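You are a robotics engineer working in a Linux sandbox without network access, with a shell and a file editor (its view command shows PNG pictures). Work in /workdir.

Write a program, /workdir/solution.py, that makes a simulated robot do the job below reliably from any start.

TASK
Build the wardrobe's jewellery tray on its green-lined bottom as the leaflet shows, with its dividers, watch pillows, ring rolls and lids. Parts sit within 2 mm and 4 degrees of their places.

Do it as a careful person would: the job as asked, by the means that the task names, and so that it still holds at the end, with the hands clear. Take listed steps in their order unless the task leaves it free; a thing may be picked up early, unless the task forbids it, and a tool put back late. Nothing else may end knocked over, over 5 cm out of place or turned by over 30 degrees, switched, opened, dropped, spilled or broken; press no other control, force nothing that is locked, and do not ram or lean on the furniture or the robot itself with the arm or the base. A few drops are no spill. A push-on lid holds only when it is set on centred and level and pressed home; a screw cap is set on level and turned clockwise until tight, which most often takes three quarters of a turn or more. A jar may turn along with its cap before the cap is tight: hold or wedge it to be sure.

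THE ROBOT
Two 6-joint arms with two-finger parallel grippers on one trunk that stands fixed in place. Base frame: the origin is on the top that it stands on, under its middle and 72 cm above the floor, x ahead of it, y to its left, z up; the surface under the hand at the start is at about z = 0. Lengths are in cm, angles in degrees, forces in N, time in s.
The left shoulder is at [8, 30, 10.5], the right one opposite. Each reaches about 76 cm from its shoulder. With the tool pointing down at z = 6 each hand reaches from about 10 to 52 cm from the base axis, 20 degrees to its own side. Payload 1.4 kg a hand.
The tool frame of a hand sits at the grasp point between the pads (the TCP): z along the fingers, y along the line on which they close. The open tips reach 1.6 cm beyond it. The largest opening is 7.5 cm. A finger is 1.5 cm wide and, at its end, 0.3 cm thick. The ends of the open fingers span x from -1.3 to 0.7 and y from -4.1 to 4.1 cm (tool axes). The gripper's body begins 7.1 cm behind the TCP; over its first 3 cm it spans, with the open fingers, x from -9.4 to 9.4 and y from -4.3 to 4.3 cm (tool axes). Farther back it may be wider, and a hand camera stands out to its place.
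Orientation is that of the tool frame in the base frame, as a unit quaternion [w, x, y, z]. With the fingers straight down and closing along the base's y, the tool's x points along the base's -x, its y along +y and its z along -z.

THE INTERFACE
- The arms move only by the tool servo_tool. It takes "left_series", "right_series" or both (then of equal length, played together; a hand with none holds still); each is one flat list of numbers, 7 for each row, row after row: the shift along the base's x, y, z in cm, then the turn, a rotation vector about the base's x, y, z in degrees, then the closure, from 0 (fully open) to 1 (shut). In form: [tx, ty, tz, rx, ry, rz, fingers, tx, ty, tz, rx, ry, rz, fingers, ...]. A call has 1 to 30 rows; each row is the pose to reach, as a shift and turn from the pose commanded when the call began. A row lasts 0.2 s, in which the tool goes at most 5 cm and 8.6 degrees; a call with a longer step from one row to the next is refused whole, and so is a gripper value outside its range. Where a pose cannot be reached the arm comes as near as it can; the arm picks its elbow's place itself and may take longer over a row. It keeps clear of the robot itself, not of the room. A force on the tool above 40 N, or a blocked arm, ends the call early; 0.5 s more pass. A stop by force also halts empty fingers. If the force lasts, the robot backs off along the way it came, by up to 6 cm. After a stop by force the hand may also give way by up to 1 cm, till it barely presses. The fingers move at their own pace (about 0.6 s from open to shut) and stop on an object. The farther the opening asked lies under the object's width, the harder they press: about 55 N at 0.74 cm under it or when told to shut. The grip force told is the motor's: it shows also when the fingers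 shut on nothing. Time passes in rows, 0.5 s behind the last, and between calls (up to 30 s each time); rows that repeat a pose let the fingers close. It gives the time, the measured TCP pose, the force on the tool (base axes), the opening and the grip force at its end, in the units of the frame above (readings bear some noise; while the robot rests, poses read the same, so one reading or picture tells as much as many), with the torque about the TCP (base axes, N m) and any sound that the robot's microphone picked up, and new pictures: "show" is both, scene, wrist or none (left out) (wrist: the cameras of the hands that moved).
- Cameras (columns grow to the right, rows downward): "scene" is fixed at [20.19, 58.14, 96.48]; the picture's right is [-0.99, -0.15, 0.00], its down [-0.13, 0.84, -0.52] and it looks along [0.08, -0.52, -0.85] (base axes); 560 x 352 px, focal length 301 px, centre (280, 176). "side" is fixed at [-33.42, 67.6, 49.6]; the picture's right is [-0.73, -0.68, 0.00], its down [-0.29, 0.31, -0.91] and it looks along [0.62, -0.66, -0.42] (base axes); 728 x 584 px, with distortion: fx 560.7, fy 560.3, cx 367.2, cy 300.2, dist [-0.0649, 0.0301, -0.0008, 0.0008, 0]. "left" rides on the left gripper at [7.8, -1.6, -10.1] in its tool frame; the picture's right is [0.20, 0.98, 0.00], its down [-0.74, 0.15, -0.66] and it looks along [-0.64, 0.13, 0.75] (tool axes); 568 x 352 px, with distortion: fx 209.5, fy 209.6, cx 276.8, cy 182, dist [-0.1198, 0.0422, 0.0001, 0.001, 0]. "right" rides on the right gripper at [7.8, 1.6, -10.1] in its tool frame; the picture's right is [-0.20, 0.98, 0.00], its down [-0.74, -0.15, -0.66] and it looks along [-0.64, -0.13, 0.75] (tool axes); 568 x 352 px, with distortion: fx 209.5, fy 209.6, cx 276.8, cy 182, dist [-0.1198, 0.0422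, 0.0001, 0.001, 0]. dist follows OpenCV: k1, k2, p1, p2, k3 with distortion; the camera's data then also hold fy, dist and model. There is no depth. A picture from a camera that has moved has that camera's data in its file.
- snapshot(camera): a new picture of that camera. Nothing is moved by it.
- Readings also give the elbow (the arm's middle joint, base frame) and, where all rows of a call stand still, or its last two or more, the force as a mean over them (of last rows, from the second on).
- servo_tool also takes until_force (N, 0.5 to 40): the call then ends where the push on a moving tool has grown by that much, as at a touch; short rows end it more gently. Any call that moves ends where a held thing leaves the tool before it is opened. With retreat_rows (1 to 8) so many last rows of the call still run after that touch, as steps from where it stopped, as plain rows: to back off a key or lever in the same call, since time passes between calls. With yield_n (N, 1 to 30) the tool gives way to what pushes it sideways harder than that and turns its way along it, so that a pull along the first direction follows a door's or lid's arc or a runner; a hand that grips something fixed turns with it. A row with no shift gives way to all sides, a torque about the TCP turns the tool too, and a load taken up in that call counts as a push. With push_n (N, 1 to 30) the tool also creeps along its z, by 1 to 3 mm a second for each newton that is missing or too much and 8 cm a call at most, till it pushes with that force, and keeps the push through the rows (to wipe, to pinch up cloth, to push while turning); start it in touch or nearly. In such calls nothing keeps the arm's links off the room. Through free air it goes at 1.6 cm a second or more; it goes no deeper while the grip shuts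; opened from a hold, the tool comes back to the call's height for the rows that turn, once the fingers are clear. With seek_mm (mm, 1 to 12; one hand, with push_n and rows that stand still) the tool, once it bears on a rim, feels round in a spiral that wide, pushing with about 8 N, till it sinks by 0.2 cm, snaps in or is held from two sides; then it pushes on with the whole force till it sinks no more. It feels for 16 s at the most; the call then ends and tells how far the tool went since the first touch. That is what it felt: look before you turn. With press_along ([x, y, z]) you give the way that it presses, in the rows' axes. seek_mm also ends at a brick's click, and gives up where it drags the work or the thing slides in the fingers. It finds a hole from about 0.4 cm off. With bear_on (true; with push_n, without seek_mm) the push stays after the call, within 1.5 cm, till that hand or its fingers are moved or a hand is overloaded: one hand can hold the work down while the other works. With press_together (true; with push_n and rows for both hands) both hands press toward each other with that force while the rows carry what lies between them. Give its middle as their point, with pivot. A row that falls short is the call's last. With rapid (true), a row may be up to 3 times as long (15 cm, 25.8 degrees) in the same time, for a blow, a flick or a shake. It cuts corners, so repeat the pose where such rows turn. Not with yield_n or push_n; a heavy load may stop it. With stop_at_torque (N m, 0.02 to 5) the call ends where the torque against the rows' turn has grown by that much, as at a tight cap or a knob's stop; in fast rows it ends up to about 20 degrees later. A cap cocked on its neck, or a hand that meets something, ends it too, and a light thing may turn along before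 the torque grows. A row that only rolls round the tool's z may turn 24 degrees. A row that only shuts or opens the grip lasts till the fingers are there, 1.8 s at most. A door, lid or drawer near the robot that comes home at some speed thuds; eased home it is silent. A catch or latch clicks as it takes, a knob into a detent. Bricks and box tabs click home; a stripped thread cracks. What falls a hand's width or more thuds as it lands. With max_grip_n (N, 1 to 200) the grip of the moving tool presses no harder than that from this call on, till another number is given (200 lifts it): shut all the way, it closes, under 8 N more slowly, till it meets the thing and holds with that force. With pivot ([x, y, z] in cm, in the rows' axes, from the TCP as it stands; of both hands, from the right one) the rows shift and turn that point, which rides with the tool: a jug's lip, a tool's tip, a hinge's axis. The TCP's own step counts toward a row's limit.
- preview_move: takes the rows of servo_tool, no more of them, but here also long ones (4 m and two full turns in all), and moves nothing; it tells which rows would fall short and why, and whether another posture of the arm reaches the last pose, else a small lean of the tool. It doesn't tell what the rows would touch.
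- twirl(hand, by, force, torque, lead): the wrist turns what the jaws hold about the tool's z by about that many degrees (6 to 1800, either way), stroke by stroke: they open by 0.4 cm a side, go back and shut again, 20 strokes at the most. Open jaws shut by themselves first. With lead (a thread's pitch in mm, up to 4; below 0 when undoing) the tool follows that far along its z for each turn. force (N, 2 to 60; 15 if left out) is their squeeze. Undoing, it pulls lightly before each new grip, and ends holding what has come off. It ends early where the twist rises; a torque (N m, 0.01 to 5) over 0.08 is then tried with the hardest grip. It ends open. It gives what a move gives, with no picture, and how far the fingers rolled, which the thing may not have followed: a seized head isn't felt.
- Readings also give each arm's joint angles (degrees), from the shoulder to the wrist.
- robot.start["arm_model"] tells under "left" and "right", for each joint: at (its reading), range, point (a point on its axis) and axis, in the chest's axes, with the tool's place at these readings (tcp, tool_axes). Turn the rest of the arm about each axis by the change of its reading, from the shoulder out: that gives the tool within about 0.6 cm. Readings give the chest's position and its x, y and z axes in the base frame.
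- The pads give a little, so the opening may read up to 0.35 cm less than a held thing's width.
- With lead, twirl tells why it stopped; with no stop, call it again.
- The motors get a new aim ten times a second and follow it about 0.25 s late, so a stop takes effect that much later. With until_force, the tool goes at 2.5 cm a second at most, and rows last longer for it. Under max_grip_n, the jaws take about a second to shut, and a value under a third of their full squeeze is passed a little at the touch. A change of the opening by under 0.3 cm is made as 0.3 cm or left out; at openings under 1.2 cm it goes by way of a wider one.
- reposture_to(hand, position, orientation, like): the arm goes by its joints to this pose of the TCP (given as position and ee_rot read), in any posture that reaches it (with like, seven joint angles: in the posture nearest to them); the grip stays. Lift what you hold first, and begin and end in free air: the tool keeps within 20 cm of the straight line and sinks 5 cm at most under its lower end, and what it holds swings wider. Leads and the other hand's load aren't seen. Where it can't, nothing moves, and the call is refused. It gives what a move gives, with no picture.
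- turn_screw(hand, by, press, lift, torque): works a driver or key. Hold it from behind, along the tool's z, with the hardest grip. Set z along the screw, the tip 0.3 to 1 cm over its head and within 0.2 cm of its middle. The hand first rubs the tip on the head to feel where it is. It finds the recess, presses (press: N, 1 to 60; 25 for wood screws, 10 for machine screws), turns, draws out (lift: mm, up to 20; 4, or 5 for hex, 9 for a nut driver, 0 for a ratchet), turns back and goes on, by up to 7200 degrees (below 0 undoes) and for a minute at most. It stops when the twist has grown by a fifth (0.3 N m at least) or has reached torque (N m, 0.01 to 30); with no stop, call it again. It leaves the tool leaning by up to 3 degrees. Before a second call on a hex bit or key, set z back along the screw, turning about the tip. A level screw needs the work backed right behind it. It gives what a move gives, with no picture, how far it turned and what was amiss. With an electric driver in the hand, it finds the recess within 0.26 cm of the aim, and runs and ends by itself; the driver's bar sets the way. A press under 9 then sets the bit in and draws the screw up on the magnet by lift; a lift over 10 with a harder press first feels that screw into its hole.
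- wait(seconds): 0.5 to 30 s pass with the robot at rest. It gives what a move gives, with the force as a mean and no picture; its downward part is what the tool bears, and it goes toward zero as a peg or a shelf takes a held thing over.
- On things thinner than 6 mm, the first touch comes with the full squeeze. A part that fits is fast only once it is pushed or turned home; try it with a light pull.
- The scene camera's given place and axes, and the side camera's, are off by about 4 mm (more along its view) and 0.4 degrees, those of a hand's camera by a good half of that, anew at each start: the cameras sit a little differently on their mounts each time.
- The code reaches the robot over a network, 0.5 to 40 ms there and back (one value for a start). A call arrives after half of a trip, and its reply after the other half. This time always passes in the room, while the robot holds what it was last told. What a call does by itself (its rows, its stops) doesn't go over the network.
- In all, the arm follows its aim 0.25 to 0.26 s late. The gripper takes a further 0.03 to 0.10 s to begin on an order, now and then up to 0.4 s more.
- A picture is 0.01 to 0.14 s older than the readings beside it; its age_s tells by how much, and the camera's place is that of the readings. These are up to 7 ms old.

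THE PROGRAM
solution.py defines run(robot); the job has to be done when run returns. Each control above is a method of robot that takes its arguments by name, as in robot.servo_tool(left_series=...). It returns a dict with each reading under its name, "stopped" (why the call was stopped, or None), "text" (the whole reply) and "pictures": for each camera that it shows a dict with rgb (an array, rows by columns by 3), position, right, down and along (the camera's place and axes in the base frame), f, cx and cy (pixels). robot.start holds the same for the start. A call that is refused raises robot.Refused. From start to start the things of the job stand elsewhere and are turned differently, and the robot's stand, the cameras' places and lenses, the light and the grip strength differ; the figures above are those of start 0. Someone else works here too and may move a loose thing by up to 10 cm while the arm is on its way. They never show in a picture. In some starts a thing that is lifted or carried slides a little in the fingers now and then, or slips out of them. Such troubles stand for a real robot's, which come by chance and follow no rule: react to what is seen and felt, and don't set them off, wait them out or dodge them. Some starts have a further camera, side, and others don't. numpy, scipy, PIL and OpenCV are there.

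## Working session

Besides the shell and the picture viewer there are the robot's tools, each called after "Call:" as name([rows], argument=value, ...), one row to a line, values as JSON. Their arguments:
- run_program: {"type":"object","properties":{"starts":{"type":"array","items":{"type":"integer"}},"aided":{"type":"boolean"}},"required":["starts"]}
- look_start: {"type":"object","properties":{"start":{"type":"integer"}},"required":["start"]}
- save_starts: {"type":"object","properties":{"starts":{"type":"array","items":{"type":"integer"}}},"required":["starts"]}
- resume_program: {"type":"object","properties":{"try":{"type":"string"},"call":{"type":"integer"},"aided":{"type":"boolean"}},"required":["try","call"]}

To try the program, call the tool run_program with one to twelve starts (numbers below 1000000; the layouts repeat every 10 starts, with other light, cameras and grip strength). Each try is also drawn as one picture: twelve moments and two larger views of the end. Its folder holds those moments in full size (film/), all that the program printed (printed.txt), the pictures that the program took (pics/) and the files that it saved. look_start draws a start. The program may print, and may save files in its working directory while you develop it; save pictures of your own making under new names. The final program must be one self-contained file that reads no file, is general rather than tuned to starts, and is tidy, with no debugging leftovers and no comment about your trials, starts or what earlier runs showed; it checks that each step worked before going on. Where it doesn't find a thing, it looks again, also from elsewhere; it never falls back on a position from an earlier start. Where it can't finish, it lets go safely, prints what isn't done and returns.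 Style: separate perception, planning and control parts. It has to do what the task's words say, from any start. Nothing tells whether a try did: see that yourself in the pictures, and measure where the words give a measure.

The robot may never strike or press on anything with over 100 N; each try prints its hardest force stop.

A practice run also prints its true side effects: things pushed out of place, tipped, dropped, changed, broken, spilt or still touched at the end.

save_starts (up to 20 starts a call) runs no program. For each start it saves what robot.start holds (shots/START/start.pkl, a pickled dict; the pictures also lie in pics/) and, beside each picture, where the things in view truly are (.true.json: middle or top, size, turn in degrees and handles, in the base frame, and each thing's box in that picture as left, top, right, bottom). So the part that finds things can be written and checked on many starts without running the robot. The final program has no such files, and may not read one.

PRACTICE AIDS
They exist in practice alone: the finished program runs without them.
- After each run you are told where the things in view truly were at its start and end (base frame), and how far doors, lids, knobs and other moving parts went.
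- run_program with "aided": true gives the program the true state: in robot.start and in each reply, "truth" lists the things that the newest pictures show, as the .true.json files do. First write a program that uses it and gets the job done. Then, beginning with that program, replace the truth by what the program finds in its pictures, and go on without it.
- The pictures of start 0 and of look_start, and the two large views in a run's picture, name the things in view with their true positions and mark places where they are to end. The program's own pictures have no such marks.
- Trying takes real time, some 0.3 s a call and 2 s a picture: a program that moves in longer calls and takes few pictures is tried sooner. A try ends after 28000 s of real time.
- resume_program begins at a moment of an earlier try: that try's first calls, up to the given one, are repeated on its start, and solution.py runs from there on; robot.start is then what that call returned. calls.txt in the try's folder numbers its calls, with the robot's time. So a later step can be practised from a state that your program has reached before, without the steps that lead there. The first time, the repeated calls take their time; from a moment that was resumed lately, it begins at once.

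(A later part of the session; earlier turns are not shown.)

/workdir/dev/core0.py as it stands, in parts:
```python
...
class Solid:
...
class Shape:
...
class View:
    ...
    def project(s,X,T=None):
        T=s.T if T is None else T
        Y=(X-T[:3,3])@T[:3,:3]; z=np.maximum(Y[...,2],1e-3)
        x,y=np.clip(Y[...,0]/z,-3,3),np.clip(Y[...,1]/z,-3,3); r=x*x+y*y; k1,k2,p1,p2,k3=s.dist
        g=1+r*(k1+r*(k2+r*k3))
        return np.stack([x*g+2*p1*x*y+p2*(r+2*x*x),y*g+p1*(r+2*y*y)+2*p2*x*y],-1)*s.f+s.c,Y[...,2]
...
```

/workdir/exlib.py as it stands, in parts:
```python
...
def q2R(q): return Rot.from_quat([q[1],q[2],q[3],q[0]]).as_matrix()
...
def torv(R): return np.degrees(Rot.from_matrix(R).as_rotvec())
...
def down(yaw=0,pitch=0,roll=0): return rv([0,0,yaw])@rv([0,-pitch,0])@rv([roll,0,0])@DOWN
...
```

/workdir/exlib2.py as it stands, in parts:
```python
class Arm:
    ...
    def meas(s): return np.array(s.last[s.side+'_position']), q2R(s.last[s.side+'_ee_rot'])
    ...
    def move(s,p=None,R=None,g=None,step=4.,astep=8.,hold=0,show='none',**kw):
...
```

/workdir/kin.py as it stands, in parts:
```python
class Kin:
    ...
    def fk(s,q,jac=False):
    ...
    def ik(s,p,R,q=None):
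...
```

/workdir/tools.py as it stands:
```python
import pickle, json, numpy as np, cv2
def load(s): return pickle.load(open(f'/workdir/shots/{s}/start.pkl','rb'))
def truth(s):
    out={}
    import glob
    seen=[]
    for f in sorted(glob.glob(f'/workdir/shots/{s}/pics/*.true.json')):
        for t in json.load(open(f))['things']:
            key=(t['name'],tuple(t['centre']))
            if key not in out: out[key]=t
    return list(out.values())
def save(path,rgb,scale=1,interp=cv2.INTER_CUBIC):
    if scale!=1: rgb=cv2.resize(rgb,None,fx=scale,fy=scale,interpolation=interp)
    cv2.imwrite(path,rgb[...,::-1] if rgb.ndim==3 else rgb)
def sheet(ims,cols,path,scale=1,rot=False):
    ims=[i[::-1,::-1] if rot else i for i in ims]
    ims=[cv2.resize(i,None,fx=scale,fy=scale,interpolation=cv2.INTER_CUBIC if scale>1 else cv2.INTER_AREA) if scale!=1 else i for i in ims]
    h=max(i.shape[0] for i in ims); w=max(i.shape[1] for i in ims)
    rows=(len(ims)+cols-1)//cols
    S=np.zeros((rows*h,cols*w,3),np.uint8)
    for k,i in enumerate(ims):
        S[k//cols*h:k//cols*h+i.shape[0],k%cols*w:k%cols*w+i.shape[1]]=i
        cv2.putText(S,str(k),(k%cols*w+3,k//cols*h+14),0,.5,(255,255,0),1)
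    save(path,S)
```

```bash
cd /workdir; cat > /tmp/a.py <<'E'
import sys,pickle; sys.path[:0]=['/workdir']
exec(open('exlib.py').read()); exec(open('kin.py').read())
np.set_printoptions(linewidth=200,precision=2,suppress=True)
st,L=pickle.load(open('runs/006_start10/log.pkl','rb'))
K=Kin(st,'left')
LL=[l for l in L if l['side']=='left'][-51:-1]
q=K.q0;q00=None
for l in LL:
    r=l['rep']; qr=np.array(r['left_joint angles'])[[0,1,3,4,5,6]]
    qc=K.ik(l['cp'],l['cR'],qr)[0]; qm=K.ik(np.array(r['left_position']),q2R(r['left_ee_rot']),qr)[0]
    if q00 is None: q00=qc
    print(qc-q00,qm-q00,np.array(r['left_position'])-l['cp'],r['left_wrist_force'])
E
python /tmp/a.py; cat dev/t4.py | head -50
```

```text
[0. 0. 0. 0. 0. 0.] [ 0.35  0.42 -0.32  0.16  0.5  -0.46] [0.05 0.08 0.01] [2.0, 0.4, 0.7]
[ 32.83   8.71 -13.65   5.27   2.32  14.85] [ 32.69   8.18 -12.98   4.94   2.11  14.83] [-0.16  0.03 -0.08] [-0.9, 2.2, 0.1]
[ 32.79   8.92 -13.85   5.25   2.32  14.81] [ 32.62   8.43 -13.18   4.99   1.97  14.77] [-0.19  0.01 -0.09] [-2.7, 1.4, -0.9]
[ 32.75   9.14 -14.05   5.24   2.31  14.77] [ 32.65   8.57 -13.37   4.93   2.11  14.9 ] [-0.18  0.01 -0.07] [-3.3, 0.2, -1.3]
[ 32.71   9.35 -14.25   5.22   2.3   14.73] [ 32.64   8.72 -13.53   4.95   2.11  14.9 ] [-0.21  0.   -0.06] [-2.2, 0.8, -1.9]
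[ 32.67   9.56 -14.45   5.21   2.3   14.69] [ 32.58   8.91 -13.85   4.96   2.13  14.83] [-0.17  0.01  0.  ] [-3.1, 0.8, -2.1]
[ 32.63   9.78 -14.65   5.2    2.29  14.65] [ 32.56   9.29 -14.01   4.98   2.08  14.82] [-0.2  -0.01 -0.08] [-2.0, 0.5, -1.9]
[ 32.59   9.99 -14.86   5.19   2.29  14.61] [ 32.56   9.37 -14.18   4.93   1.99  14.82] [-0.21 -0.05 -0.04] [-3.1, 1.5, -1.3]
[ 32.63   9.78 -14.65   5.2    2.29  14.65] [ 32.56   9.32 -14.16   4.95   1.99  14.83] [-0.13 -0.05 -0.03] [-1.9, -0.4, -1.3]
[ 32.67   9.56 -14.45   5.21   2.3   14.69] [ 32.64   9.32 -14.15   4.95   1.99  14.79] [-0.04 -0.08 -0.03] [-1.5, 1.3, -0.2]
[ 32.71   9.35 -14.25   5.22   2.3   14.73] [ 32.61   9.31 -14.17   4.98   2.    14.87] [ 0.06 -0.07 -0.02] [1.1, 0.4, -0.3]
[ 32.75   9.14 -14.05   5.24   2.31  14.76] [ 32.67   9.3  -14.16   4.98   2.    14.82] [ 0.15 -0.09 -0.02] [0.7, 0.0, 0.3]
[ 32.79   8.92 -13.85   5.25   2.31  14.8 ] [ 32.69   9.28 -14.17   5.     2.    14.84] [ 0.24 -0.1  -0.01] [2.9, -0.5, 0.8]
[ 32.83   8.71 -13.65   5.27   2.32  14.85] [ 32.71   9.16 -13.91   5.01   2.09  14.86] [ 0.23 -0.06 -0.07] [2.4, -0.2, 1.8]
[ 32.87   8.5  -13.45   5.28   2.33  14.89] [ 32.72   9.14 -13.89   5.01   2.09  14.86] [ 0.32 -0.06 -0.07] [2.7, 0.1, 0.6]
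[ 32.91   8.28 -13.25   5.3    2.33  14.93] [ 32.72   8.9  -13.68   5.16   2.07  14.87] [ 0.26 -0.04 -0.06] [3.6, 0.3, 0.9]
[ 32.95   8.07 -13.06   5.32   2.34  14.97] [ 32.82   8.72 -13.63   5.18   2.11  14.96] [ 0.32 -0.07 -0.01] [3.0, 1.1, 1.3]
[ 33.     7.86 -12.86   5.34   2.34  15.01] [ 32.81   8.54 -13.35   5.18   2.08  14.96] [ 0.29 -0.05 -0.06] [2.6, 0.3, 0.7]
[ 32.78   7.81 -12.82   5.33   2.31  14.8 ] [ 32.7    8.36 -13.3    5.18   1.98  14.85] [ 0.27 -0.12 -0.01] [3.2, -0.5, 1.1]
[ 32.57   7.77 -12.78   5.33   2.28  14.58] [ 32.71   8.39 -13.3    5.18   2.1   14.97] [ 0.28 -0.2  -0.02] [2.6, 0.0, 1.1]
[ 32.35   7.73 -12.74   5.33   2.25  14.37] [ 32.51   8.32 -13.17   5.22   2.05  14.77] [ 0.22 -0.2  -0.05] [2.9, -1.6, 1.7]
[ 32.13   7.69 -12.71   5.33   2.23  14.15] [ 32.51   8.32 -13.17   5.22   2.05  14.77] [ 0.22 -0.3  -0.05] [3.2, -1.0, 1.6]
[ 31.92   7.65 -12.67   5.33   2.2   13.94] [ 32.3    8.3  -13.13   5.19   2.02  14.46] [ 0.23 -0.3  -0.06] [1.7, -0.7, 0.7]
[ 31.7    7.61 -12.63   5.32   2.17  13.73] [ 32.04   8.15 -13.13   5.22   2.    14.19] [ 0.23 -0.27  0.  ] [2.3, -2.0, 0.1]
[ 31.92   7.65 -12.67   5.33   2.2   13.94] [ 32.08   8.15 -13.11   5.2    2.01  14.23] [ 0.23 -0.19 -0.01] [1.1, -0.9, 1.8]
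[ 32.13   7.69 -12.71   5.33   2.23  14.16] [ 32.15   8.12 -13.04   5.16   2.02  14.3 ] [ 0.21 -0.12 -0.03] [1.0, -1.0, 0.6]
[ 32.35   7.73 -12.74   5.33   2.25  14.37] [ 32.36   8.14 -13.08   5.19   2.04  14.4 ] [ 0.2  -0.11 -0.02] [1.9, -0.4, 0.6]
[ 32.56   7.77 -12.78   5.33   2.28  14.58] [ 32.36   8.14 -13.08   5.19   2.04  14.4 ] [ 0.2  -0.01 -0.02] [1.4, 0.2, 1.2]
[ 32.78   7.81 -12.82   5.33   2.31  14.79] [ 32.65   8.16 -13.05   5.17   2.2   14.78] [ 0.18 -0.01 -0.04] [1.6, 0.5, 0.6]
[ 33.     7.86 -12.86   5.34   2.34  15.01] [ 32.89   8.14 -13.08   5.22   2.23  15.03] [ 0.15 -0.02 -0.02] [1.5, 0.4, -0.2]
[ 33.21   7.9  -12.9    5.34   2.37  15.22] [ 33.16   8.15 -13.04   5.18   2.27  15.29] [ 0.13 -0.04 -0.04] [0.1, 0.6, -0.8]
[ 33.42   7.94 -12.94   5.34   2.4   15.43] [ 33.15   8.12 -12.99   5.14   2.15  15.3 ] [ 0.12  0.03 -0.05] [0.1, 0.3, 0.2]
[ 33.64   7.99 -12.98   5.34   2.43  15.65] [ 33.35   8.2  -13.08   5.27   2.16  15.49] [ 0.09  0.04 -0.04] [0.1, 0.5, -0.1]
[ 33.85   8.03 -13.03   5.35   2.46  15.86] [ 33.63   8.22 -13.07   5.25   2.2   15.77] [ 0.07  0.01 -0.05] [1.2, 1.3, 0.7]
[ 33.85   8.03 -13.25   5.57   2.46  15.86] [ 33.73   8.19 -13.07   5.28   2.21  15.86] [ 0.05 -0.03 -0.14] [0.4, 0.8, -0.8]
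[ 33.85   8.03 -13.48   5.8    2.46  15.86] [ 33.77   8.22 -13.12   5.41   2.19  15.91] [ 0.01 -0.05 -0.23] [0.4, 0.8, -1.8]
[ 33.85   8.03 -13.7    6.03   2.46  15.86] [ 33.65   8.2  -13.13   5.64   2.02  15.8 ] [-0.08 -0.02 -0.31] [-1.0, 1.1, -1.1]
[ 33.85   8.03 -13.93   6.26   2.46  15.86] [ 33.7    8.17 -13.29   5.85   2.14  15.85] [-0.1  -0.01 -0.33] [-1.3, 0.8, -2.3]
[ 33.85   8.03 -14.16   6.48   2.46  15.86] [ 33.64   8.16 -13.43   6.01   2.13  15.79] [-0.1   0.02 -0.36] [-0.7, 0.4, -0.9]
[ 33.85   8.03 -14.39   6.71   2.46  15.86] [ 33.64   8.31 -13.7    6.24   2.1   15.79] [-0.08  0.01 -0.4 ] [-0.5, 0.7, -3.6]
[ 33.85   8.03 -14.16   6.48   2.46  15.86] [ 33.65   8.2  -13.63   6.16   2.13  15.8 ] [-0.08  0.01 -0.29] [-0.9, -0.3, -2.1]
[ 33.85   8.03 -13.93   6.26   2.46  15.86] [ 33.67   8.23 -13.66   6.16   2.13  15.82] [-0.07  0.   -0.19] [-0.5, 0.5, -1.5]
[ 33.85   8.03 -13.7    6.03   2.46  15.86] [ 33.67   8.23 -13.66   6.16   2.13  15.82] [-0.07  0.   -0.09] [1.2, -0.1, -0.3]
[ 33.85   8.03 -13.48   5.8    2.46  15.86] [ 33.67   8.23 -13.64   6.14   2.13  15.82] [-0.07  0.    0.  ] [1.0, 0.6, 0.4]
[ 33.85   8.03 -13.25   5.58   2.46  15.86] [ 33.68   8.21 -13.62   6.01   2.04  15.83] [-0.03 -0.04  0.1 ] [2.1, 1.0, 0.3]
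[ 33.85   8.04 -13.03   5.35   2.46  15.86] [ 33.71   8.13 -13.44   5.8    2.07  15.86] [-0.02 -0.05  0.15] [1.6, 0.7, 1.2]
[ 33.85   8.04 -12.8    5.12   2.46  15.86] [ 33.69   8.15 -13.19   5.52   2.07  15.84] [-0.01 -0.04  0.13] [-0.2, 1.2, 1.0]
[ 33.85   8.04 -12.58   4.89   2.46  15.86] [ 33.7    8.18 -13.12   5.43   2.07  15.85] [ 0.   -0.05  0.19] [2.5, 0.9, 0.9]
[ 33.85   8.05 -12.36   4.67   2.46  15.86] [ 33.66   8.12 -12.64   5.11   2.04  15.81] [-0.07 -0.02  0.1 ] [2.1, -0.4, 1.1]
[ 33.85   8.06 -12.14   4.44   2.46  15.86] [ 33.71   8.18 -12.56   4.97   2.05  15.86] [-0.05 -0.05  0.14] [1.5, -0.6, 1.2]
import sys,pickle,time; sys.path[:0]=['/workdir','/workdir/dev']
from geom import *
exec(open('/workdir/kin.py').read())
np.set_printoptions(suppress=True,precision=2,linewidth=220)
d,names,poses,views=pickle.load(open('/workdir/tmp/ba.pkl','rb'))
def links(K,q):
    R=np.eye(3); t=np.zeros(3); out=[pose(K.pt[0])]
    for i in range(6):
        Ri=rot(K.ax[i]*(q[i]-K.q0[i])); t=R@(K.pt[i]-Ri@K.pt[i])+t; R=R@Ri
        out.append(pose(R@K.pt[min(i+1,5)]+t,R))
    return out
def adj(T):
    R,p=T[:3,:3],T[:3,3]; S=np.array([[0,-p[2],p[1]],[p[2],0,-p[0]],[-p[1],p[0],0]])
    return np.block([[R,np.radians(S@R)],[0*R,R]])
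for s in (10,20,30):
  st,L=pickle.load(open(f'/workdir/runs/006_start{s}/log.pkl','rb'))
  for side in ('left','right'):
    K=Kin(st,side); V=[v for v in views if v.start==s and v.side==side]
    A=[];y=[];Ws=[];raw=[]
    for v in V:
        q=v.q[[0,1,3,4,5,6]]; p,R,J=K.fk(q,True)
        ax=J[3:].T; c=v.read[:3,3]; Rc=v.read[:3,:3]
        Jc=np.vstack([Rc.T@(np.radians(J[:3].T+np.cross(ax,c-p))).T,Rc.T@ax.T])
        e=untwist(inv(v.read)@v.T)
        hand=p+R@[-4.4,0,-13]
        lev=(J[:3].T+np.cross(ax,hand-p))[:,2]/30
        qc=K.ik(v.cmd[:3,3],v.cmd[:3,:3],q)[0]
        G=[adj(inv(v.read)@T) for T in links(K,q)]
        A.append((Jc,lev,np.sign(qc-K.ik(v.tool[:3,3],v.tool[:3,:3],q)[0]),q,G)); y.append(e)
        C=np.linalg.inv(v.H)*.3**2*4+np.diag(np.r_[.03,.03,.03,.1,.1,.1]**2); Ws.append(np.linalg.cholesky(np.linalg.inv(C)).T)
        tt=v.T@inv(v.read)@v.tool
        raw.append(np.r_[v.tool[:3,3].round(),q[0],q[5],tt[:3,3]-v.tool[:3,3],rotvec(tt[:3,:3]@v.tool[:3,:3].T)])
    if side=='left': globals()['raw%d'%s]=np.array(raw)
    for name,f in (('base',lambda J,l,sg,q,G:np.c_[J,G[0]]),('base+sag',lambda J,l,sg,q,G:np.c_[J,G[0],(J*l)[:,1:]]),('base+sag+dir',lambda J,l,sg,q,G:np.c_[J,G[0],(J*l)[:,1:],J*sg]),('geo',lambda J,l,sg,q,G:np.c_[J,np.hstack(G)*.3]),('harm',lambda J,l,sg,q,G:np.c_[J,J*np.sin(np.radians(q)),J*np.cos(np.radians(q))])):
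        M=[np.c_[np.eye(6),f(*a)] for a in A]; n=M[0].shape[1]
        pri=np.diag(1/np.r_[[.2]*3,[.3]*3,[3]*(n-6)]); w=np.ones(len(M))
        for it in range(5):
            x=np.linalg.lstsq(np.vstack([W@m*k for W,m,k in zip(Ws,M,w)]+[pri]),np.concatenate([W@e*k for W,e,k in zip(Ws,y,w)]+[np.zeros(n)]),rcond=None)[0]
            r=np.array([e-m@x for e,m in zip(y,M)]); z=np.array([np.linalg.norm(W@a) for W,a in zip(Ws,r)]); w=1/np.sqrt(1+(z/2/np.median(z))**2)
        print(s,side,name,'mad',np.median(abs(r),0)/.6745,'z %.1f'%np.median(z), x if name in('base+sag+dir',)  else '')
print(np.c_[raw10,raw20[:,5:],raw30[:,5:]][::2])
```

```bash
cd /workdir; cat > body.py <<'E'
def run(robot):
    rng=np.random.default_rng(1); out=[]
    side='left'; a=Arm(robot,side); K=a.K
    def play(qs,**kw):
        rows=[]
        for q in qs:
            p,R=K.fk(q); rows+=list(p-a.p)+list(torv(R@a.R.T))+[0]
        a.last=robot.servo_tool(left_series=[float(x) for x in rows],show='none',**kw); a.p,a.R=p,R
        mp,mR=a.meas(); return np.r_[mp-p,torv(mR@R.T)], K.ik(mp,mR,a.q())[0]-q
    for P,R in (([32,14,11],down(20,0)),([45,14,11],down(-70,0)),):
        a.move(P,R); q0=K.ik(a.p,a.R,a.q())[0]
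        J=K.fk(q0,True)[2]; up=np.degrees(np.linalg.solve(J,[0,0,1,0,0,0])); print('up',up.round(2))
        sg=np.where(np.abs(up)>.3,np.sign(up),1); 
        D=sg*np.array([.8,1.5,1.5,1.2,1.2,1.2])
        one=np.array([1,0,0,0,1,1.])
        pats={'A':lambda q:[q+D,q+D,q],'B':lambda q:[q+D,q+D]+[q+D*f for f in (.75,.5,.25,0)],
          'B2':lambda q:[q+D*1.5,q+D*1.5]+[q+D*f for f in (1,.5,0)],
          'C':lambda q:[q+D*f*(-1)**i for i,f in enumerate(np.linspace(1.1,.1,11)) for _ in (0,1)]+[q],
          'C1':lambda q:[q+D*f*(-1)**i for i,f in enumerate(np.linspace(1.3,.1,20))]+[q],
          'D':lambda q:[q+D*one+up*1.5]*2+[q+up*f for f in (1.,.75,.5,.25,0)],
          'E':lambda q:[q+D*one+up*1.5]*2+[q+up*f for f in (1.,.5,0)],
          'F':lambda q:[q+D*one+up*1.5]*2+[q+up*f for f in (.7,0)],
          }
        for name,f in pats.items():
            res=[play(f(q0+rng.uniform(-.3,.3,6))) for i in range(12)]
            e=np.array([r[0] for r in res]); dq=np.array([r[1] for r in res])
            print(name,'mean',e.mean(0).round(2),'sd',e.std(0).round(3),'dq',dq.mean(0).round(2),dq.std(0).round(2))
E
sed -i 's/^            print(s.side,s.last.*$//' exlib2.py; cat exlib.py kin.py exlib2.py body.py > solution.py; sed -i '1a np.set_printoptions(suppress=True,linewidth=250)' solution.py
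```

```text
(no output)
```

Call:
run_program(starts=[0], aided=true)

```text
start 0: the program ran to its end; ended at 456 s after 193 calls; force stops 0; side effects: none; picture: runs/007_start0/film.png
truly, at the start (base frame, cm): lined tray bottom middle [24.9, -1.6, 1.2], turned -160.0 degrees; long tray wall middle [22.2, 34.3, 3.2], turned -83.0 degrees; short tray wall middle [27.6, -24.2, 3.2], turned -179.0 degrees; long divider middle [31.1, 35.4, 2.7], turned -83.0 degrees; short divider middle [27.7, -33.2, 2.7], turned 1.0 degrees; watch pillow middle [55.3, 31.2, 1.9], turned -100.0 degrees; ring roll middle [29.1, -53.5, 1.6], turned -97.0 degrees; cell lid middle [42.7, -24.0, 1.3], turned -95.0 degrees; long tray wall middle [26.6, 34.9, 3.2], turned 97.0 degrees; short tray wall middle [27.6, -28.7, 3.2], turned 1.0 degrees; long divider middle [35.6, 36.0, 2.7], turned -83.0 degrees; short divider middle [27.7, -37.7, 2.7], turned 1.0 degrees; watch pillow middle [53.1, 7.4, 1.9], turned 46.0 degrees; ring roll middle [34.7, -51.8, 1.6], turned -85.0 degrees; cell lid middle [41.3, -45.9, 1.3], turned 100.0 degrees; long board holder middle [28.9, 35.1, 1.1], turned -83.0 degrees
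truly, at the end (base frame, cm): lined tray bottom middle [24.9, -1.6, 1.2], turned -160.0 degrees; long tray wall middle [22.2, 34.3, 3.2], turned -83.0 degrees; short tray wall middle [27.6, -24.2, 3.2], turned -179.0 degrees; long divider middle [31.1, 35.4, 2.7], turned -83.0 degrees; short divider middle [27.7, -33.2, 2.7], turned 1.0 degrees; watch pillow middle [55.3, 31.2, 1.9], turned -100.0 degrees; ring roll middle [29.1, -53.5, 1.6], turned -97.0 degrees; cell lid middle [42.7, -24.0, 1.3], turned -95.0 degrees; long tray wall middle [26.6, 34.9, 3.2], turned 97.0 degrees; short tray wall middle [27.6, -28.7, 3.2], turned 1.0 degrees; long divider middle [35.6, 36.0, 2.7], turned -83.0 degrees; short divider middle [27.7, -37.7, 2.7], turned 1.0 degrees; watch pillow middle [53.1, 7.4, 1.9], turned 46.0 degrees; ring roll middle [34.7, -51.8, 1.6], turned -85.0 degrees; cell lid middle [41.3, -45.9, 1.3], turned 100.0 degrees; short board holder middle [27.7, -31.0, 1.1], turned -89.0 degrees
  0.26  0.16] sd [0.038 0.04  0.073 0.102 0.159 0.119] dq [ 0.22  0.66 -0.42  0.25  0.41  0.38] [0.08 0.11 0.15 0.13 0.13 0.16]
B2 mean [ 0.04 -0.09 -0.22  0.63  0.48  0.07] sd [0.038 0.035 0.037 0.104 0.105 0.141] dq [ 0.29  0.84 -0.51  0.38  0.36  0.36] [0.06 0.16 0.17 0.1  0.1  0.14]
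C mean [-0.    0.01 -0.02 -0.07  0.05  0.02] sd [0.041 0.035 0.058 0.114 0.118 0.15 ] dq [-0.05  0.    0.06 -0.05 -0.08 -0.04] [0.05 0.08 0.13 0.08 0.08 0.12]
C1 mean [-0.04  0.02 -0.01 -0.05  0.1  -0.07] sd [0.028 0.032 0.022 0.042 0.064 0.084] dq [-0.03 -0.03  0.07  0.02 -0.09 -0.1 ] [0.05 0.06 0.07 0.08 0.04 0.11]
D mean [ 0.04 -0.02  0.16  0.21 -0.17  0.09] sd [0.048 0.04  0.075 0.088 0.159 0.139] dq [ 0.13  0.02 -0.43  0.35  0.26  0.22] [0.08 0.12 0.23 0.17 0.12 0.14]
E mean [ 0.08 -0.01  0.3   0.04 -0.32  0.2 ] sd [0.037 0.039 0.088 0.137 0.094 0.076] dq [ 0.03 -0.14 -0.56  0.43  0.17  0.23] [0.08 0.14 0.17 0.12 0.12 0.09]
F mean [ 0.07 -0.04  0.29  0.1  -0.31  0.12] sd [0.037 0.041 0.057 0.173 0.173 0.178] dq [ 0.11 -0.08 -0.63  0.47  0.22  0.23] [0.08 0.18 0.14 0.12 0.16 0.19]
UNREACHABLE [45. 14. 11.] 0.00023753592731896593 -1.8181630883200341 [ 26.  45.  45.  90.  90. -44.]
up [ 0.   -0.1  -2.14  2.25  0.    0.  ]
A mean [ 0.16 -0.07 -0.11  0.42  0.18  0.19] sd [0.047 0.063 0.093 0.148 0.136 0.143] dq [ 0.12  0.69 -0.6   0.26  0.3   0.31] [0.14 0.14 0.2  0.13 0.12 0.1 ]
B mean [ 0.13 -0.04 -0.09  0.51  0.3   0.23] sd [0.033 0.046 0.034 0.103 0.14  0.115] dq [ 0.12  0.73 -0.69  0.45  0.33  0.35] [0.1  0.14 0.18 0.16 0.11 0.12]
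B2 mean [ 0.1  -0.1  -0.15  0.56  0.39  0.16] sd [0.028 0.04  0.024 0.127 0.071 0.117] dq [ 0.24  0.84 -0.68  0.44  0.33  0.4 ] [0.1  0.11 0.12 0.1  0.11 0.11]
C mean [ 0.04 -0.03  0.   -0.04  0.06  0.08] sd [0.039 0.038 0.064 0.14  0.117 0.109] dq [-0.02  0.13 -0.15  0.07 -0.06  0.07] [0.05 0.12 0.12 0.12 0.09 0.11]
C1 mean [ 0.02 -0.03  0.03 -0.09  0.09 -0.03] sd [0.037 0.028 0.026 0.063 0.089 0.088] dq [-0.02  0.11 -0.2   0.13 -0.12 -0.05] [0.03 0.05 0.07 0.1  0.04 0.07]
D mean [ 0.13 -0.07  0.2   0.21 -0.07  0.17] sd [0.041 0.042 0.104 0.115 0.188 0.138] dq [ 0.11  0.32 -0.88  0.59  0.22  0.28] [0.08 0.14 0.17 0.14 0.08 0.09]
E mean [ 0.13 -0.07  0.25  0.14 -0.24  0.07] sd [0.045 0.032 0.1   0.19  0.165 0.081] dq [ 0.12  0.16 -0.81  0.5   0.23  0.2 ] [0.07 0.17 0.17 0.15 0.18 0.11]
F mean [ 0.15 -0.08  0.27  0.09 -0.27  0.12] sd [0.043 0.029 0.11  0.097 0.244 0.145] dq [ 0.09  0.15 -0.86  0.5   0.2   0.22] [0.06 0.17 0.1  0.11 0.09 0.15]
```

```bash
cd /workdir; cat > body.py <<'E'
def run(robot):
    rng=np.random.default_rng(1); out=[]
    side='left'; a=Arm(robot,side); K=a.K
    def play(qs,**kw):
        rows=[]
        for q in qs:
            p,R=K.fk(q); rows+=list(p-a.p)+list(torv(R@a.R.T))+[0]
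        a.last=robot.servo_tool(left_series=[float(x) for x in rows],show='none',**kw); a.p,a.R=p,R
        mp,mR=a.meas(); return np.r_[mp-p,torv(mR@R.T)], K.ik(mp,mR,a.q())[0]-q
    f=open('log.txt','w')
    for P,R in (([32,14,9],down(20,0)),):
        a.move(P,R); q0=K.ik(a.p,a.R,a.q())[0]
        J=K.fk(q0,True)[2]; up=np.degrees(np.linalg.solve(J,[0,0,1,0,0,0]))
        D=np.array([.8,1.5,-1.5,1.2,1.2,1.2]); D2=np.array([.6,1.4,-1.4,.9,.8,.8])
        def dith(q,D,a,b,n,u=0): return [q+D*f*(-1)**i+up*u*max(0,1-i/(n*.7)) for i,f in enumerate(np.linspace(a,b,n))]+[q]
        pats={'same':lambda q:dith(q0,D,1.3,.1,20),
          'long':lambda q:dith(q,D,1.3,.1,29),
          'long2':lambda q:dith(q,D,1.,.3,29),
          'long3':lambda q:dith(q,D2,1.,.2,29),
          'small':lambda q:dith(q,D2,.7,.2,29),
          'short':lambda q:dith(q,D2,1.2,.2,10),
          'big':lambda q:dith(q,D2,2,.2,29),
          'desc':lambda q:dith(q,D2,1,.3,29,.8),
          'desc2':lambda q:dith(q,D2,.7,.4,29,.8),
          }
        for name,fn in pats.items():
            res=[play(fn(q0+rng.uniform(-.3,.3,6))) for i in range(14)]
            e=np.array([r[0] for r in res]); dq=np.array([r[1] for r in res])
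            print(name,'mean',e.mean(0).round(2),'sd',e.std(0).round(3),'dq',dq.mean(0).round(2),dq.std(0).round(2),file=f)
        for i in range(5):
            r=robot.wait(seconds=.5); print(r['left_position'],r['left_ee_rot'],r['left_joint angles'],file=f)
    f.close()
E
cat exlib.py kin.py exlib2.py body.py > solution.py; sed -i '1a np.set_printoptions(suppress=True,linewidth=250)' solution.py
```

```text
(no output)
```

Call:
run_program(starts=[0], aided=true)

```text
start 0: the program ran to its end; ended at 750 s after 132 calls; force stops 0; side effects: none; picture: runs/008_start0/film.png
truly, at the start (base frame, cm): lined tray bottom middle [24.9, -1.6, 1.2], turned -160.0 degrees; long tray wall middle [22.2, 34.3, 3.2], turned -83.0 degrees; short tray wall middle [27.6, -24.2, 3.2], turned -179.0 degrees; long divider middle [31.1, 35.4, 2.7], turned -83.0 degrees; short divider middle [27.7, -33.2, 2.7], turned 1.0 degrees; watch pillow middle [55.3, 31.2, 1.9], turned -100.0 degrees; ring roll middle [29.1, -53.5, 1.6], turned -97.0 degrees; cell lid middle [42.7, -24.0, 1.3], turned -95.0 degrees; long tray wall middle [26.6, 34.9, 3.2], turned 97.0 degrees; short tray wall middle [27.6, -28.7, 3.2], turned 1.0 degrees; long divider middle [35.6, 36.0, 2.7], turned -83.0 degrees; short divider middle [27.7, -37.7, 2.7], turned 1.0 degrees; watch pillow middle [53.1, 7.4, 1.9], turned 46.0 degrees; ring roll middle [34.7, -51.8, 1.6], turned -85.0 degrees; cell lid middle [41.3, -45.9, 1.3], turned 100.0 degrees; long board holder middle [28.9, 35.1, 1.1], turned -83.0 degrees
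truly, at the end (base frame, cm): lined tray bottom middle [24.9, -1.6, 1.2], turned -160.0 degrees; long tray wall middle [22.2, 34.3, 3.2], turned -83.0 degrees; short tray wall middle [27.6, -24.2, 3.2], turned -179.0 degrees; long divider middle [31.1, 35.4, 2.7], turned -83.0 degrees; short divider middle [27.7, -33.2, 2.7], turned 1.0 degrees; watch pillow middle [55.3, 31.2, 1.9], turned -100.0 degrees; ring roll middle [29.1, -53.5, 1.6], turned -97.0 degrees; cell lid middle [42.7, -24.0, 1.3], turned -95.0 degrees; long tray wall middle [26.6, 34.9, 3.2], turned 97.0 degrees; short tray wall middle [27.6, -28.7, 3.2], turned 1.0 degrees; long divider middle [35.6, 36.0, 2.7], turned -83.0 degrees; short divider middle [27.7, -37.7, 2.7], turned 1.0 degrees; watch pillow middle [53.1, 7.4, 1.9], turned 46.0 degrees; ring roll middle [34.7, -51.8, 1.6], turned -85.0 degrees; cell lid middle [41.3, -45.9, 1.3], turned 100.0 degrees; short board holder middle [27.7, -31.0, 1.1], turned -89.0 degrees
```

```bash
cd /workdir; cat runs/008*/log.txt
```

```text
same mean [-0.04  0.01 -0.07 -0.    0.07 -0.  ] sd [0.028 0.02  0.043 0.052 0.07  0.084] dq [ 0.   -0.01  0.18 -0.11 -0.04 -0.  ] [0.02 0.06 0.1  0.11 0.06 0.08]
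long mean [-0.05  0.01 -0.06 -0.04  0.11 -0.08] sd [0.028 0.025 0.023 0.053 0.087 0.116] dq [-0.02 -0.    0.15 -0.07 -0.09 -0.1 ] [0.05 0.06 0.07 0.09 0.06 0.11]
long2 mean [-0.05  0.03 -0.07  0.01  0.07 -0.01] sd [0.044 0.03  0.025 0.057 0.114 0.161] dq [-0.02 -0.05  0.23 -0.11 -0.02 -0.03] [0.04 0.06 0.07 0.1  0.08 0.18]
long3 mean [-0.04  0.03 -0.05 -0.03  0.12 -0.05] sd [0.037 0.034 0.032 0.09  0.083 0.151] dq [-0.06 -0.01  0.15 -0.05 -0.08 -0.11] [0.05 0.09 0.14 0.09 0.08 0.12]
small mean [-0.04  0.02 -0.05 -0.1   0.11 -0.03] sd [0.022 0.033 0.047 0.051 0.091 0.172] dq [-0.07 -0.02  0.16 -0.09 -0.14 -0.1 ] [0.07 0.11 0.1  0.09 0.04 0.13]
short mean [-0.04  0.   -0.07 -0.09  0.14  0.02] sd [0.044 0.031 0.026 0.074 0.102 0.121] dq [-0.05  0.01  0.17 -0.1  -0.14 -0.03] [0.05 0.08 0.11 0.1  0.07 0.11]
big mean [-0.08  0.03 -0.06 -0.06  0.11  0.  ] sd [0.029 0.019 0.023 0.077 0.052 0.113] dq [-0.04 -0.11  0.29 -0.12 -0.1  -0.04] [0.04 0.05 0.07 0.07 0.08 0.11]
desc mean [ 0.   -0.01  0.13 -0.13 -0.2   0.  ] sd [0.031 0.027 0.05  0.068 0.098 0.147] dq [-0.01 -0.24 -0.02  0.03 -0.03 -0.01] [0.05 0.08 0.1  0.11 0.06 0.12]
desc2 mean [-0.01  0.01  0.14 -0.07 -0.14  0.07] sd [0.022 0.034 0.067 0.051 0.12  0.123] dq [-0.01 -0.22 -0.05  0.11  0.    0.06] [0.07 0.1  0.12 0.13 0.07 0.1 ]
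[31.96, 14.06, 9.07] [0.001, -0.17, 0.985, 0.002] [25.7, 14.0, 0.0, 96.6, 69.5, 90.2, 45.4]
[31.96, 14.06, 9.07] [0.001, -0.17, 0.985, 0.002] [25.7, 14.0, 0.0, 96.6, 69.5, 90.2, 45.4]
[31.96, 14.06, 9.07] [0.001, -0.17, 0.985, 0.002] [25.7, 14.0, 0.0, 96.6, 69.5, 90.2, 45.4]
[31.96, 14.07, 9.07] [0.001, -0.17, 0.985, 0.002] [25.7, 14.0, 0.0, 96.6, 69.5, 90.2, 45.4]
[31.95, 14.07, 9.07] [0.001, -0.17, 0.985, 0.002] [25.7, 14.0, 0.0, 96.6, 69.5, 90.2, 45.4]
```

```bash
mkdir -p /workdir/src; cd /workdir/src; cat > 00_head.py <<'E'
"""Builds the jewellery tray with two arms.

The file has four parts: models (geometry, the kit, the arms), perception (finding and
tracking things in the pictures), planning (grasps and paths) and control (the moves
and the job). Lengths are in cm, angles in degrees, and poses are 4 x 4 matrices.
"""
import itertools
from collections import namedtuple
from types import SimpleNamespace

import cv2
import numpy as np
from scipy.spatial import ConvexHull
from scipy.spatial.transform import Rotation

SIDES = ('left', 'right')
X, Y, Z = range(3)
norm = np.linalg.norm


# ======================================================================================
# Models: poses
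# ======================================================================================

def rot(vector):
    return cv2.Rodrigues(np.radians(np.asarray(vector, float)))[0]


def rotvec(matrix):
    return Rotation.from_matrix(matrix).as_rotvec(degrees=True)


def pose(position=(0, 0, 0), rotation=np.eye(3)):
    T = np.eye(4)
    T[:3, :3], T[:3, 3] = rotation, position
    return T


def shift(x=0, y=0, z=0):
    return pose((x, y, z))


def turn(axis, angles):
    """The rotation about one axis, for one angle or for an array of them."""
    angles = np.radians(angles)
    i, j = (axis + 1) % 3, (axis + 2) % 3
    T = np.zeros(np.shape(angles) + (4, 4))
    T[..., axis, axis] = T[..., 3, 3] = 1
    T[..., i, i] = T[..., j, j] = np.cos(angles)
    T[..., j, i] = np.sin(angles)
    T[..., i, j] = -T[..., j, i]
    return T


def flat(x, y, z, yaw):
    return shift(x, y, z) @ turn(Z, yaw)


def inv(T):
    return np.linalg.inv(T)


def apply(T, points):
    return np.asarray(points, float) @ T[:3, :3].T + T[:3, 3]


def nudge(T, step):
    """Shifts a pose and turns it about its own origin, both in its parent's axes."""
    return pose(T[:3, 3] + step[:3], rot(step[3:]) @ T[:3, :3])


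def difference(A, B):
    """The step that nudges pose B onto pose A."""
    return np.r_[A[:3, 3] - B[:3, 3], rotvec(A[:3, :3] @ B[:3, :3].T)]


def screws(axes, origin):
    """Turns a nudge in these axes about this origin into a twist about the base origin."""
    return np.block([[axes, np.radians(np.cross(origin, axes.T).T)], [np.zeros((3, 3)), axes]])


def heading(T):
    return np.degrees(np.arctan2(T[1, 0], T[0, 0]))


def grid(*axes):
    return np.array(list(itertools.product(*axes)), float)


DOWN = turn(Y, 180)
E
cat > 20_arm_model.py <<'E'


# ======================================================================================
# Models: the arms
# ======================================================================================

class Chain:
    """Nominal kinematics of an arm: a turret, three pitch joints, a wrist yaw and a roll."""

    def __init__(self, start, side):
        model, joints = start['arm_model'][side], [0, 1, 3, 4, 5, 6]
        at = np.array(model['at'])[joints]
        chest = np.array(start['chest position'])
        points = np.array(model['point'])[joints] + chest
        self.limits = np.array(model['range'])[joints]
        self.base = points[0] * (1, 1, 0)
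        turret = flat(*self.base, -at[0])
        _, shoulder, elbow, wrist, yaw_joint, _ = apply(inv(turret), points)
        along = rot((0, at[1:4].sum(), 0))[:, Z]
        self.shoulder = shoulder * (1, 0, 1)
        self.upper = norm(elbow - shoulder)
        self.fore = rot((0, -at[1:3].sum(), 0)) @ (elbow - wrist) * (-1, 0, -1)
        self.neck = (yaw_joint - wrist) @ along
        centre = apply(turret, wrist + self.neck * along)
        self.tool = np.array(model['tool_axes']) @ (model['tcp'] + chest - centre)

    def links(self, q):
        """The frames of the six joints and of the tool, for one posture or many."""
        q = np.moveaxis(np.asarray(q, float), -1, 0)
        steps = (pose(self.base) @ turn(Z, -q[0]), pose(self.shoulder) @ turn(Y, q[1]),
                 shift(z=self.upper) @ turn(Y, q[2]), pose(self.fore) @ turn(Y, q[3]),
                 shift(z=self.neck) @ turn(X, 90 - q[4]), turn(Z, -q[5]), pose(self.tool))
        return list(itertools.accumulate(steps, np.matmul))

    def forward(self, q):
        return self.links(q)[-1]

    def inverse(self, T):
        """The elbow-up joint angles for tool poses; NaN where they are out of reach."""
        wrist = T[..., :3, 3] - T[..., :3, :3] @ self.tool - self.base
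        azimuth = np.degrees(np.arctan2(wrist[..., Y], wrist[..., X]))
        R = turn(Z, -azimuth) @ T
        pitch = np.arctan2(R[..., 0, 2], R[..., 2, 2]) % (2 * np.pi)
        out = np.hypot(wrist[..., X], wrist[..., Y]) - self.shoulder[X] - self.neck * np.sin(pitch)
        up = wrist[..., Z] - self.shoulder[Z] - self.neck * np.cos(pitch)
        a, b = self.upper, norm(self.fore)
        with np.errstate(invalid='ignore'):
            bend = np.arccos((out ** 2 + up ** 2 - a * a - b * b) / (2 * a * b))
        lift = np.arctan2(out, up) - np.arctan2(b * np.sin(bend), a + b * np.cos(bend))
        elbow = bend - np.arctan2(self.fore[X], self.fore[Z])
        yaw = np.arccos(np.clip(-R[..., 1, 2], -1, 1))
        roll = -np.arctan2(R[..., 1, 0], R[..., 1, 1])
        angles = (-np.radians(azimuth), lift, elbow, pitch - lift - elbow, yaw, roll)
        return np.degrees(np.stack(angles, -1))

    def margin(self, q):
        """How far postures are from the nearest joint limit."""
        room = np.minimum(q - self.limits[:, 0], self.limits[:, 1] - q).min(-1)
        return np.nan_to_num(room, nan=-90)

    def balls(self, q):
        """Centres of the balls of LINK_BALLS, for one posture or many."""
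        frames = np.stack(self.links(q), -3)[..., LINK_BALLS[:, 0].astype(int), :3, :]
        return (frames[..., :3] @ LINK_BALLS[:, 1:4, None])[..., 0] + frames[..., 3]


def row_of_balls(link, start, end, radius, count):
    return np.c_[np.full(count, link), np.linspace(start, end, count), np.full(count, radius)]


# Balls that enclose an arm behind its fingers: link, centre in that link's frame, radius.
LINK_BALLS = np.vstack([
    row_of_balls(0, (0, 0, 2.5), (1, 0, 9), 5.3, 3),
    row_of_balls(1, (0, 0, 4), (0, 0, 20), 4.2, 5),
    row_of_balls(2, (0, 0, 0), (-5, 0, 3), 5.5, 2),
    row_of_balls(2, (-6, 0, 7), (-6, 0, 21), 3.8, 5),
    row_of_balls(3, (0, 0, 0), (0, 0, 7), 5, 3),
    row_of_balls(4, (-3.5, 0, 0), (0, 0, 4), 4, 2),
    row_of_balls(6, (-6.5, -2.2, -10), (-6.5, 2.2, -10), 3.4, 2),
    row_of_balls(6, (-2.5, -2.2, -10), (-2.5, 2.2, -10), 3.4, 2),
    row_of_balls(6, (1.5, 0, -12), (5, 0, -12), 2.2, 2),
    row_of_balls(6, (8, 0, -11), (8, 0, -11), 3.4, 1),
])
BALL_RADII = LINK_BALLS[:, 4]

# Cuts through a finger in the tool frame: z, least x, greatest x, thickness.
FINGER_CUTS = ((1.55, -.8, .6, .22), (-2, -3.3, .9, .6), (-5.5, -5, 1.2, 2.4),
               (-7.3, -5.5, 1.2, 2.4))
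FINGERTIP = FINGER_CUTS[0][0]
FULL_OPENING = 7.5


def finger_points(opening):
    """Points on the outline of both fingers, in the tool frame."""
    points = []
    for a, b in zip(FINGER_CUTS, FINGER_CUTS[1:-1]):
        for z, low, high, thickness in np.linspace(a, b, 4, endpoint=False):
            outer = opening / 2 + thickness
            points.append(grid(np.linspace(low, high, 3), (-outer, outer), (z,)))
    return np.vstack(points)


def gripper_shape(side, opening, grow=.25):
    """What the gripper hides from a camera, drawn slightly too large."""
    mirror = 1 if side == 'left' else -1
    solids = [Solid([(x, sign * (opening / 2 + y), z + grow) for z, low, high, thickness in cuts
                     for x in (low - grow, high + grow) for y in (-.6 * grow, thickness + grow)],
                    UNKNOWN)
              for sign in (-1, 1) for cuts in zip(FINGER_CUTS, FINGER_CUTS[1:])]
    rack = mirror * (opening / 2 + np.array([-3.8, 2]))
    solids.append(Solid(grid((-1.5, .7), rack, (-8, -6.1)), UNKNOWN))
    solids.append(Solid(grid((-9, .1), (-5.8 * mirror, 5.4 * mirror), (-14, -6.9)), UNKNOWN))
    return Shape(solids)


def read_pose(reply, side):
    w, x, y, z = reply[side + '_ee_rot']
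    return pose(reply[side + '_position'], Rotation.from_quat((x, y, z, w)).as_matrix())
E
cd /workdir; cat > /tmp/a.py <<'E'
import sys,pickle; sys.path[:0]=['/workdir','/workdir/dev']
from tools import *
from core0 import View
import core0
exec(open('src/00_head.py').read()); exec(open('src/20_arm_model.py').read())
np.set_printoptions(linewidth=200,precision=2,suppress=True)
st,L=pickle.load(open('runs/006_start10/log.pkl','rb'))
for side in SIDES:
    C=Chain(st,side); print(C.base,C.shoulder,C.upper,C.fore,C.neck,C.tool)
    e=[];f=[]
    for l in L:
        r=l['rep']; T=read_pose(r,side); q=C.inverse(T)
        e.append(q-np.array(r[side+'_joint angles'])[[0,1,3,4,5,6]]); f.append(difference(C.forward(q),T))
    print(np.abs(e).max(0),np.abs(f).max(0)*1000)
ims=[]
for s,cam in ((4,'side'),(9,'side'),(9,'scene'),(4,'scene')):
    st=load(s); v=View(st['pictures'][cam]); k=1.2 if cam=='side' else 1.6
    im=cv2.resize(st['pictures'][cam]['rgb'],None,fx=k,fy=k,interpolation=cv2.INTER_CUBIC)
    for side in SIDES:
        C=Chain(st,side); B=C.balls(C.inverse(read_pose(st,side))); uv,z=v.project(B)
        for u,d,r in zip(uv,z,BALL_RADII):
            if d>5: cv2.circle(im,tuple(int(a*k) for a in u),int(r*v.f[0]/d*k),(255,255,0),1)
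    t=[t for t in truth(s)+truth(s+10) if t['name']=='leaflet'][0]; print(t)
    T=flat(*t['centre'],t['yaw']); P=grid(*[(-a/2,a/2) for a in t['size']]); uv=v.project(apply(T,P))[0]
    for i in range(8):
        for j in (1,2,4):
            if not i&j: cv2.line(im,tuple((uv[i]*k).astype(int)),tuple((uv[i+j]*k).astype(int)),(255,0,0),1)
    ims.append(im)
sheet(ims,2,'tmp/a.png')
E
python /tmp/a.py
```

```text
[ 6.   30.02  0.  ] [ 2.   -0.   10.47] 26.405851624213906 [-5.99 -0.   24.5 ] 7.391731434662429 [ 4.4  -0.01 16.64]
[0.14 0.33 0.64 0.41 0.15 0.18] [0. 0. 0. 0. 0. 0.]
[  6.   -29.98   0.  ] [ 2.    0.   10.47] 26.399367416663605 [-6.01 -0.   24.5 ] 7.4022190456708605 [ 4.4   0.   16.64]
[146.87   0.16   0.31   0.22  18.17 168.09] [0. 0. 0. 0. 0. 0.]
{'name': 'leaflet', 'centre': [59.9, -10.0, 11.8], 'size': [42.0, 23.5, 23.6], 'yaw': -90.0, 'tilt': 0, 'foot_top_z': [0.0, 23.6], 'box': [-66, 132, 152, 394]}
{'name': 'leaflet', 'centre': [56.3, -17.4, 11.8], 'size': [42.0, 23.5, 23.6], 'yaw': -93.0, 'tilt': 0, 'foot_top_z': [0.0, 23.6], 'box': [-37, 87, 98, 253]}
{'name': 'leaflet', 'centre': [56.3, -17.4, 11.8], 'size': [42.0, 23.5, 23.6], 'yaw': -93.0, 'tilt': 0, 'foot_top_z': [0.0, 23.6], 'box': [-37, 87, 98, 253]}
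{'name': 'leaflet', 'centre': [59.9, -10.0, 11.8], 'size': [42.0, 23.5, 23.6], 'yaw': -90.0, 'tilt': 0, 'foot_top_z': [0.0, 23.6], 'box': [-66, 132, 152, 394]}
```

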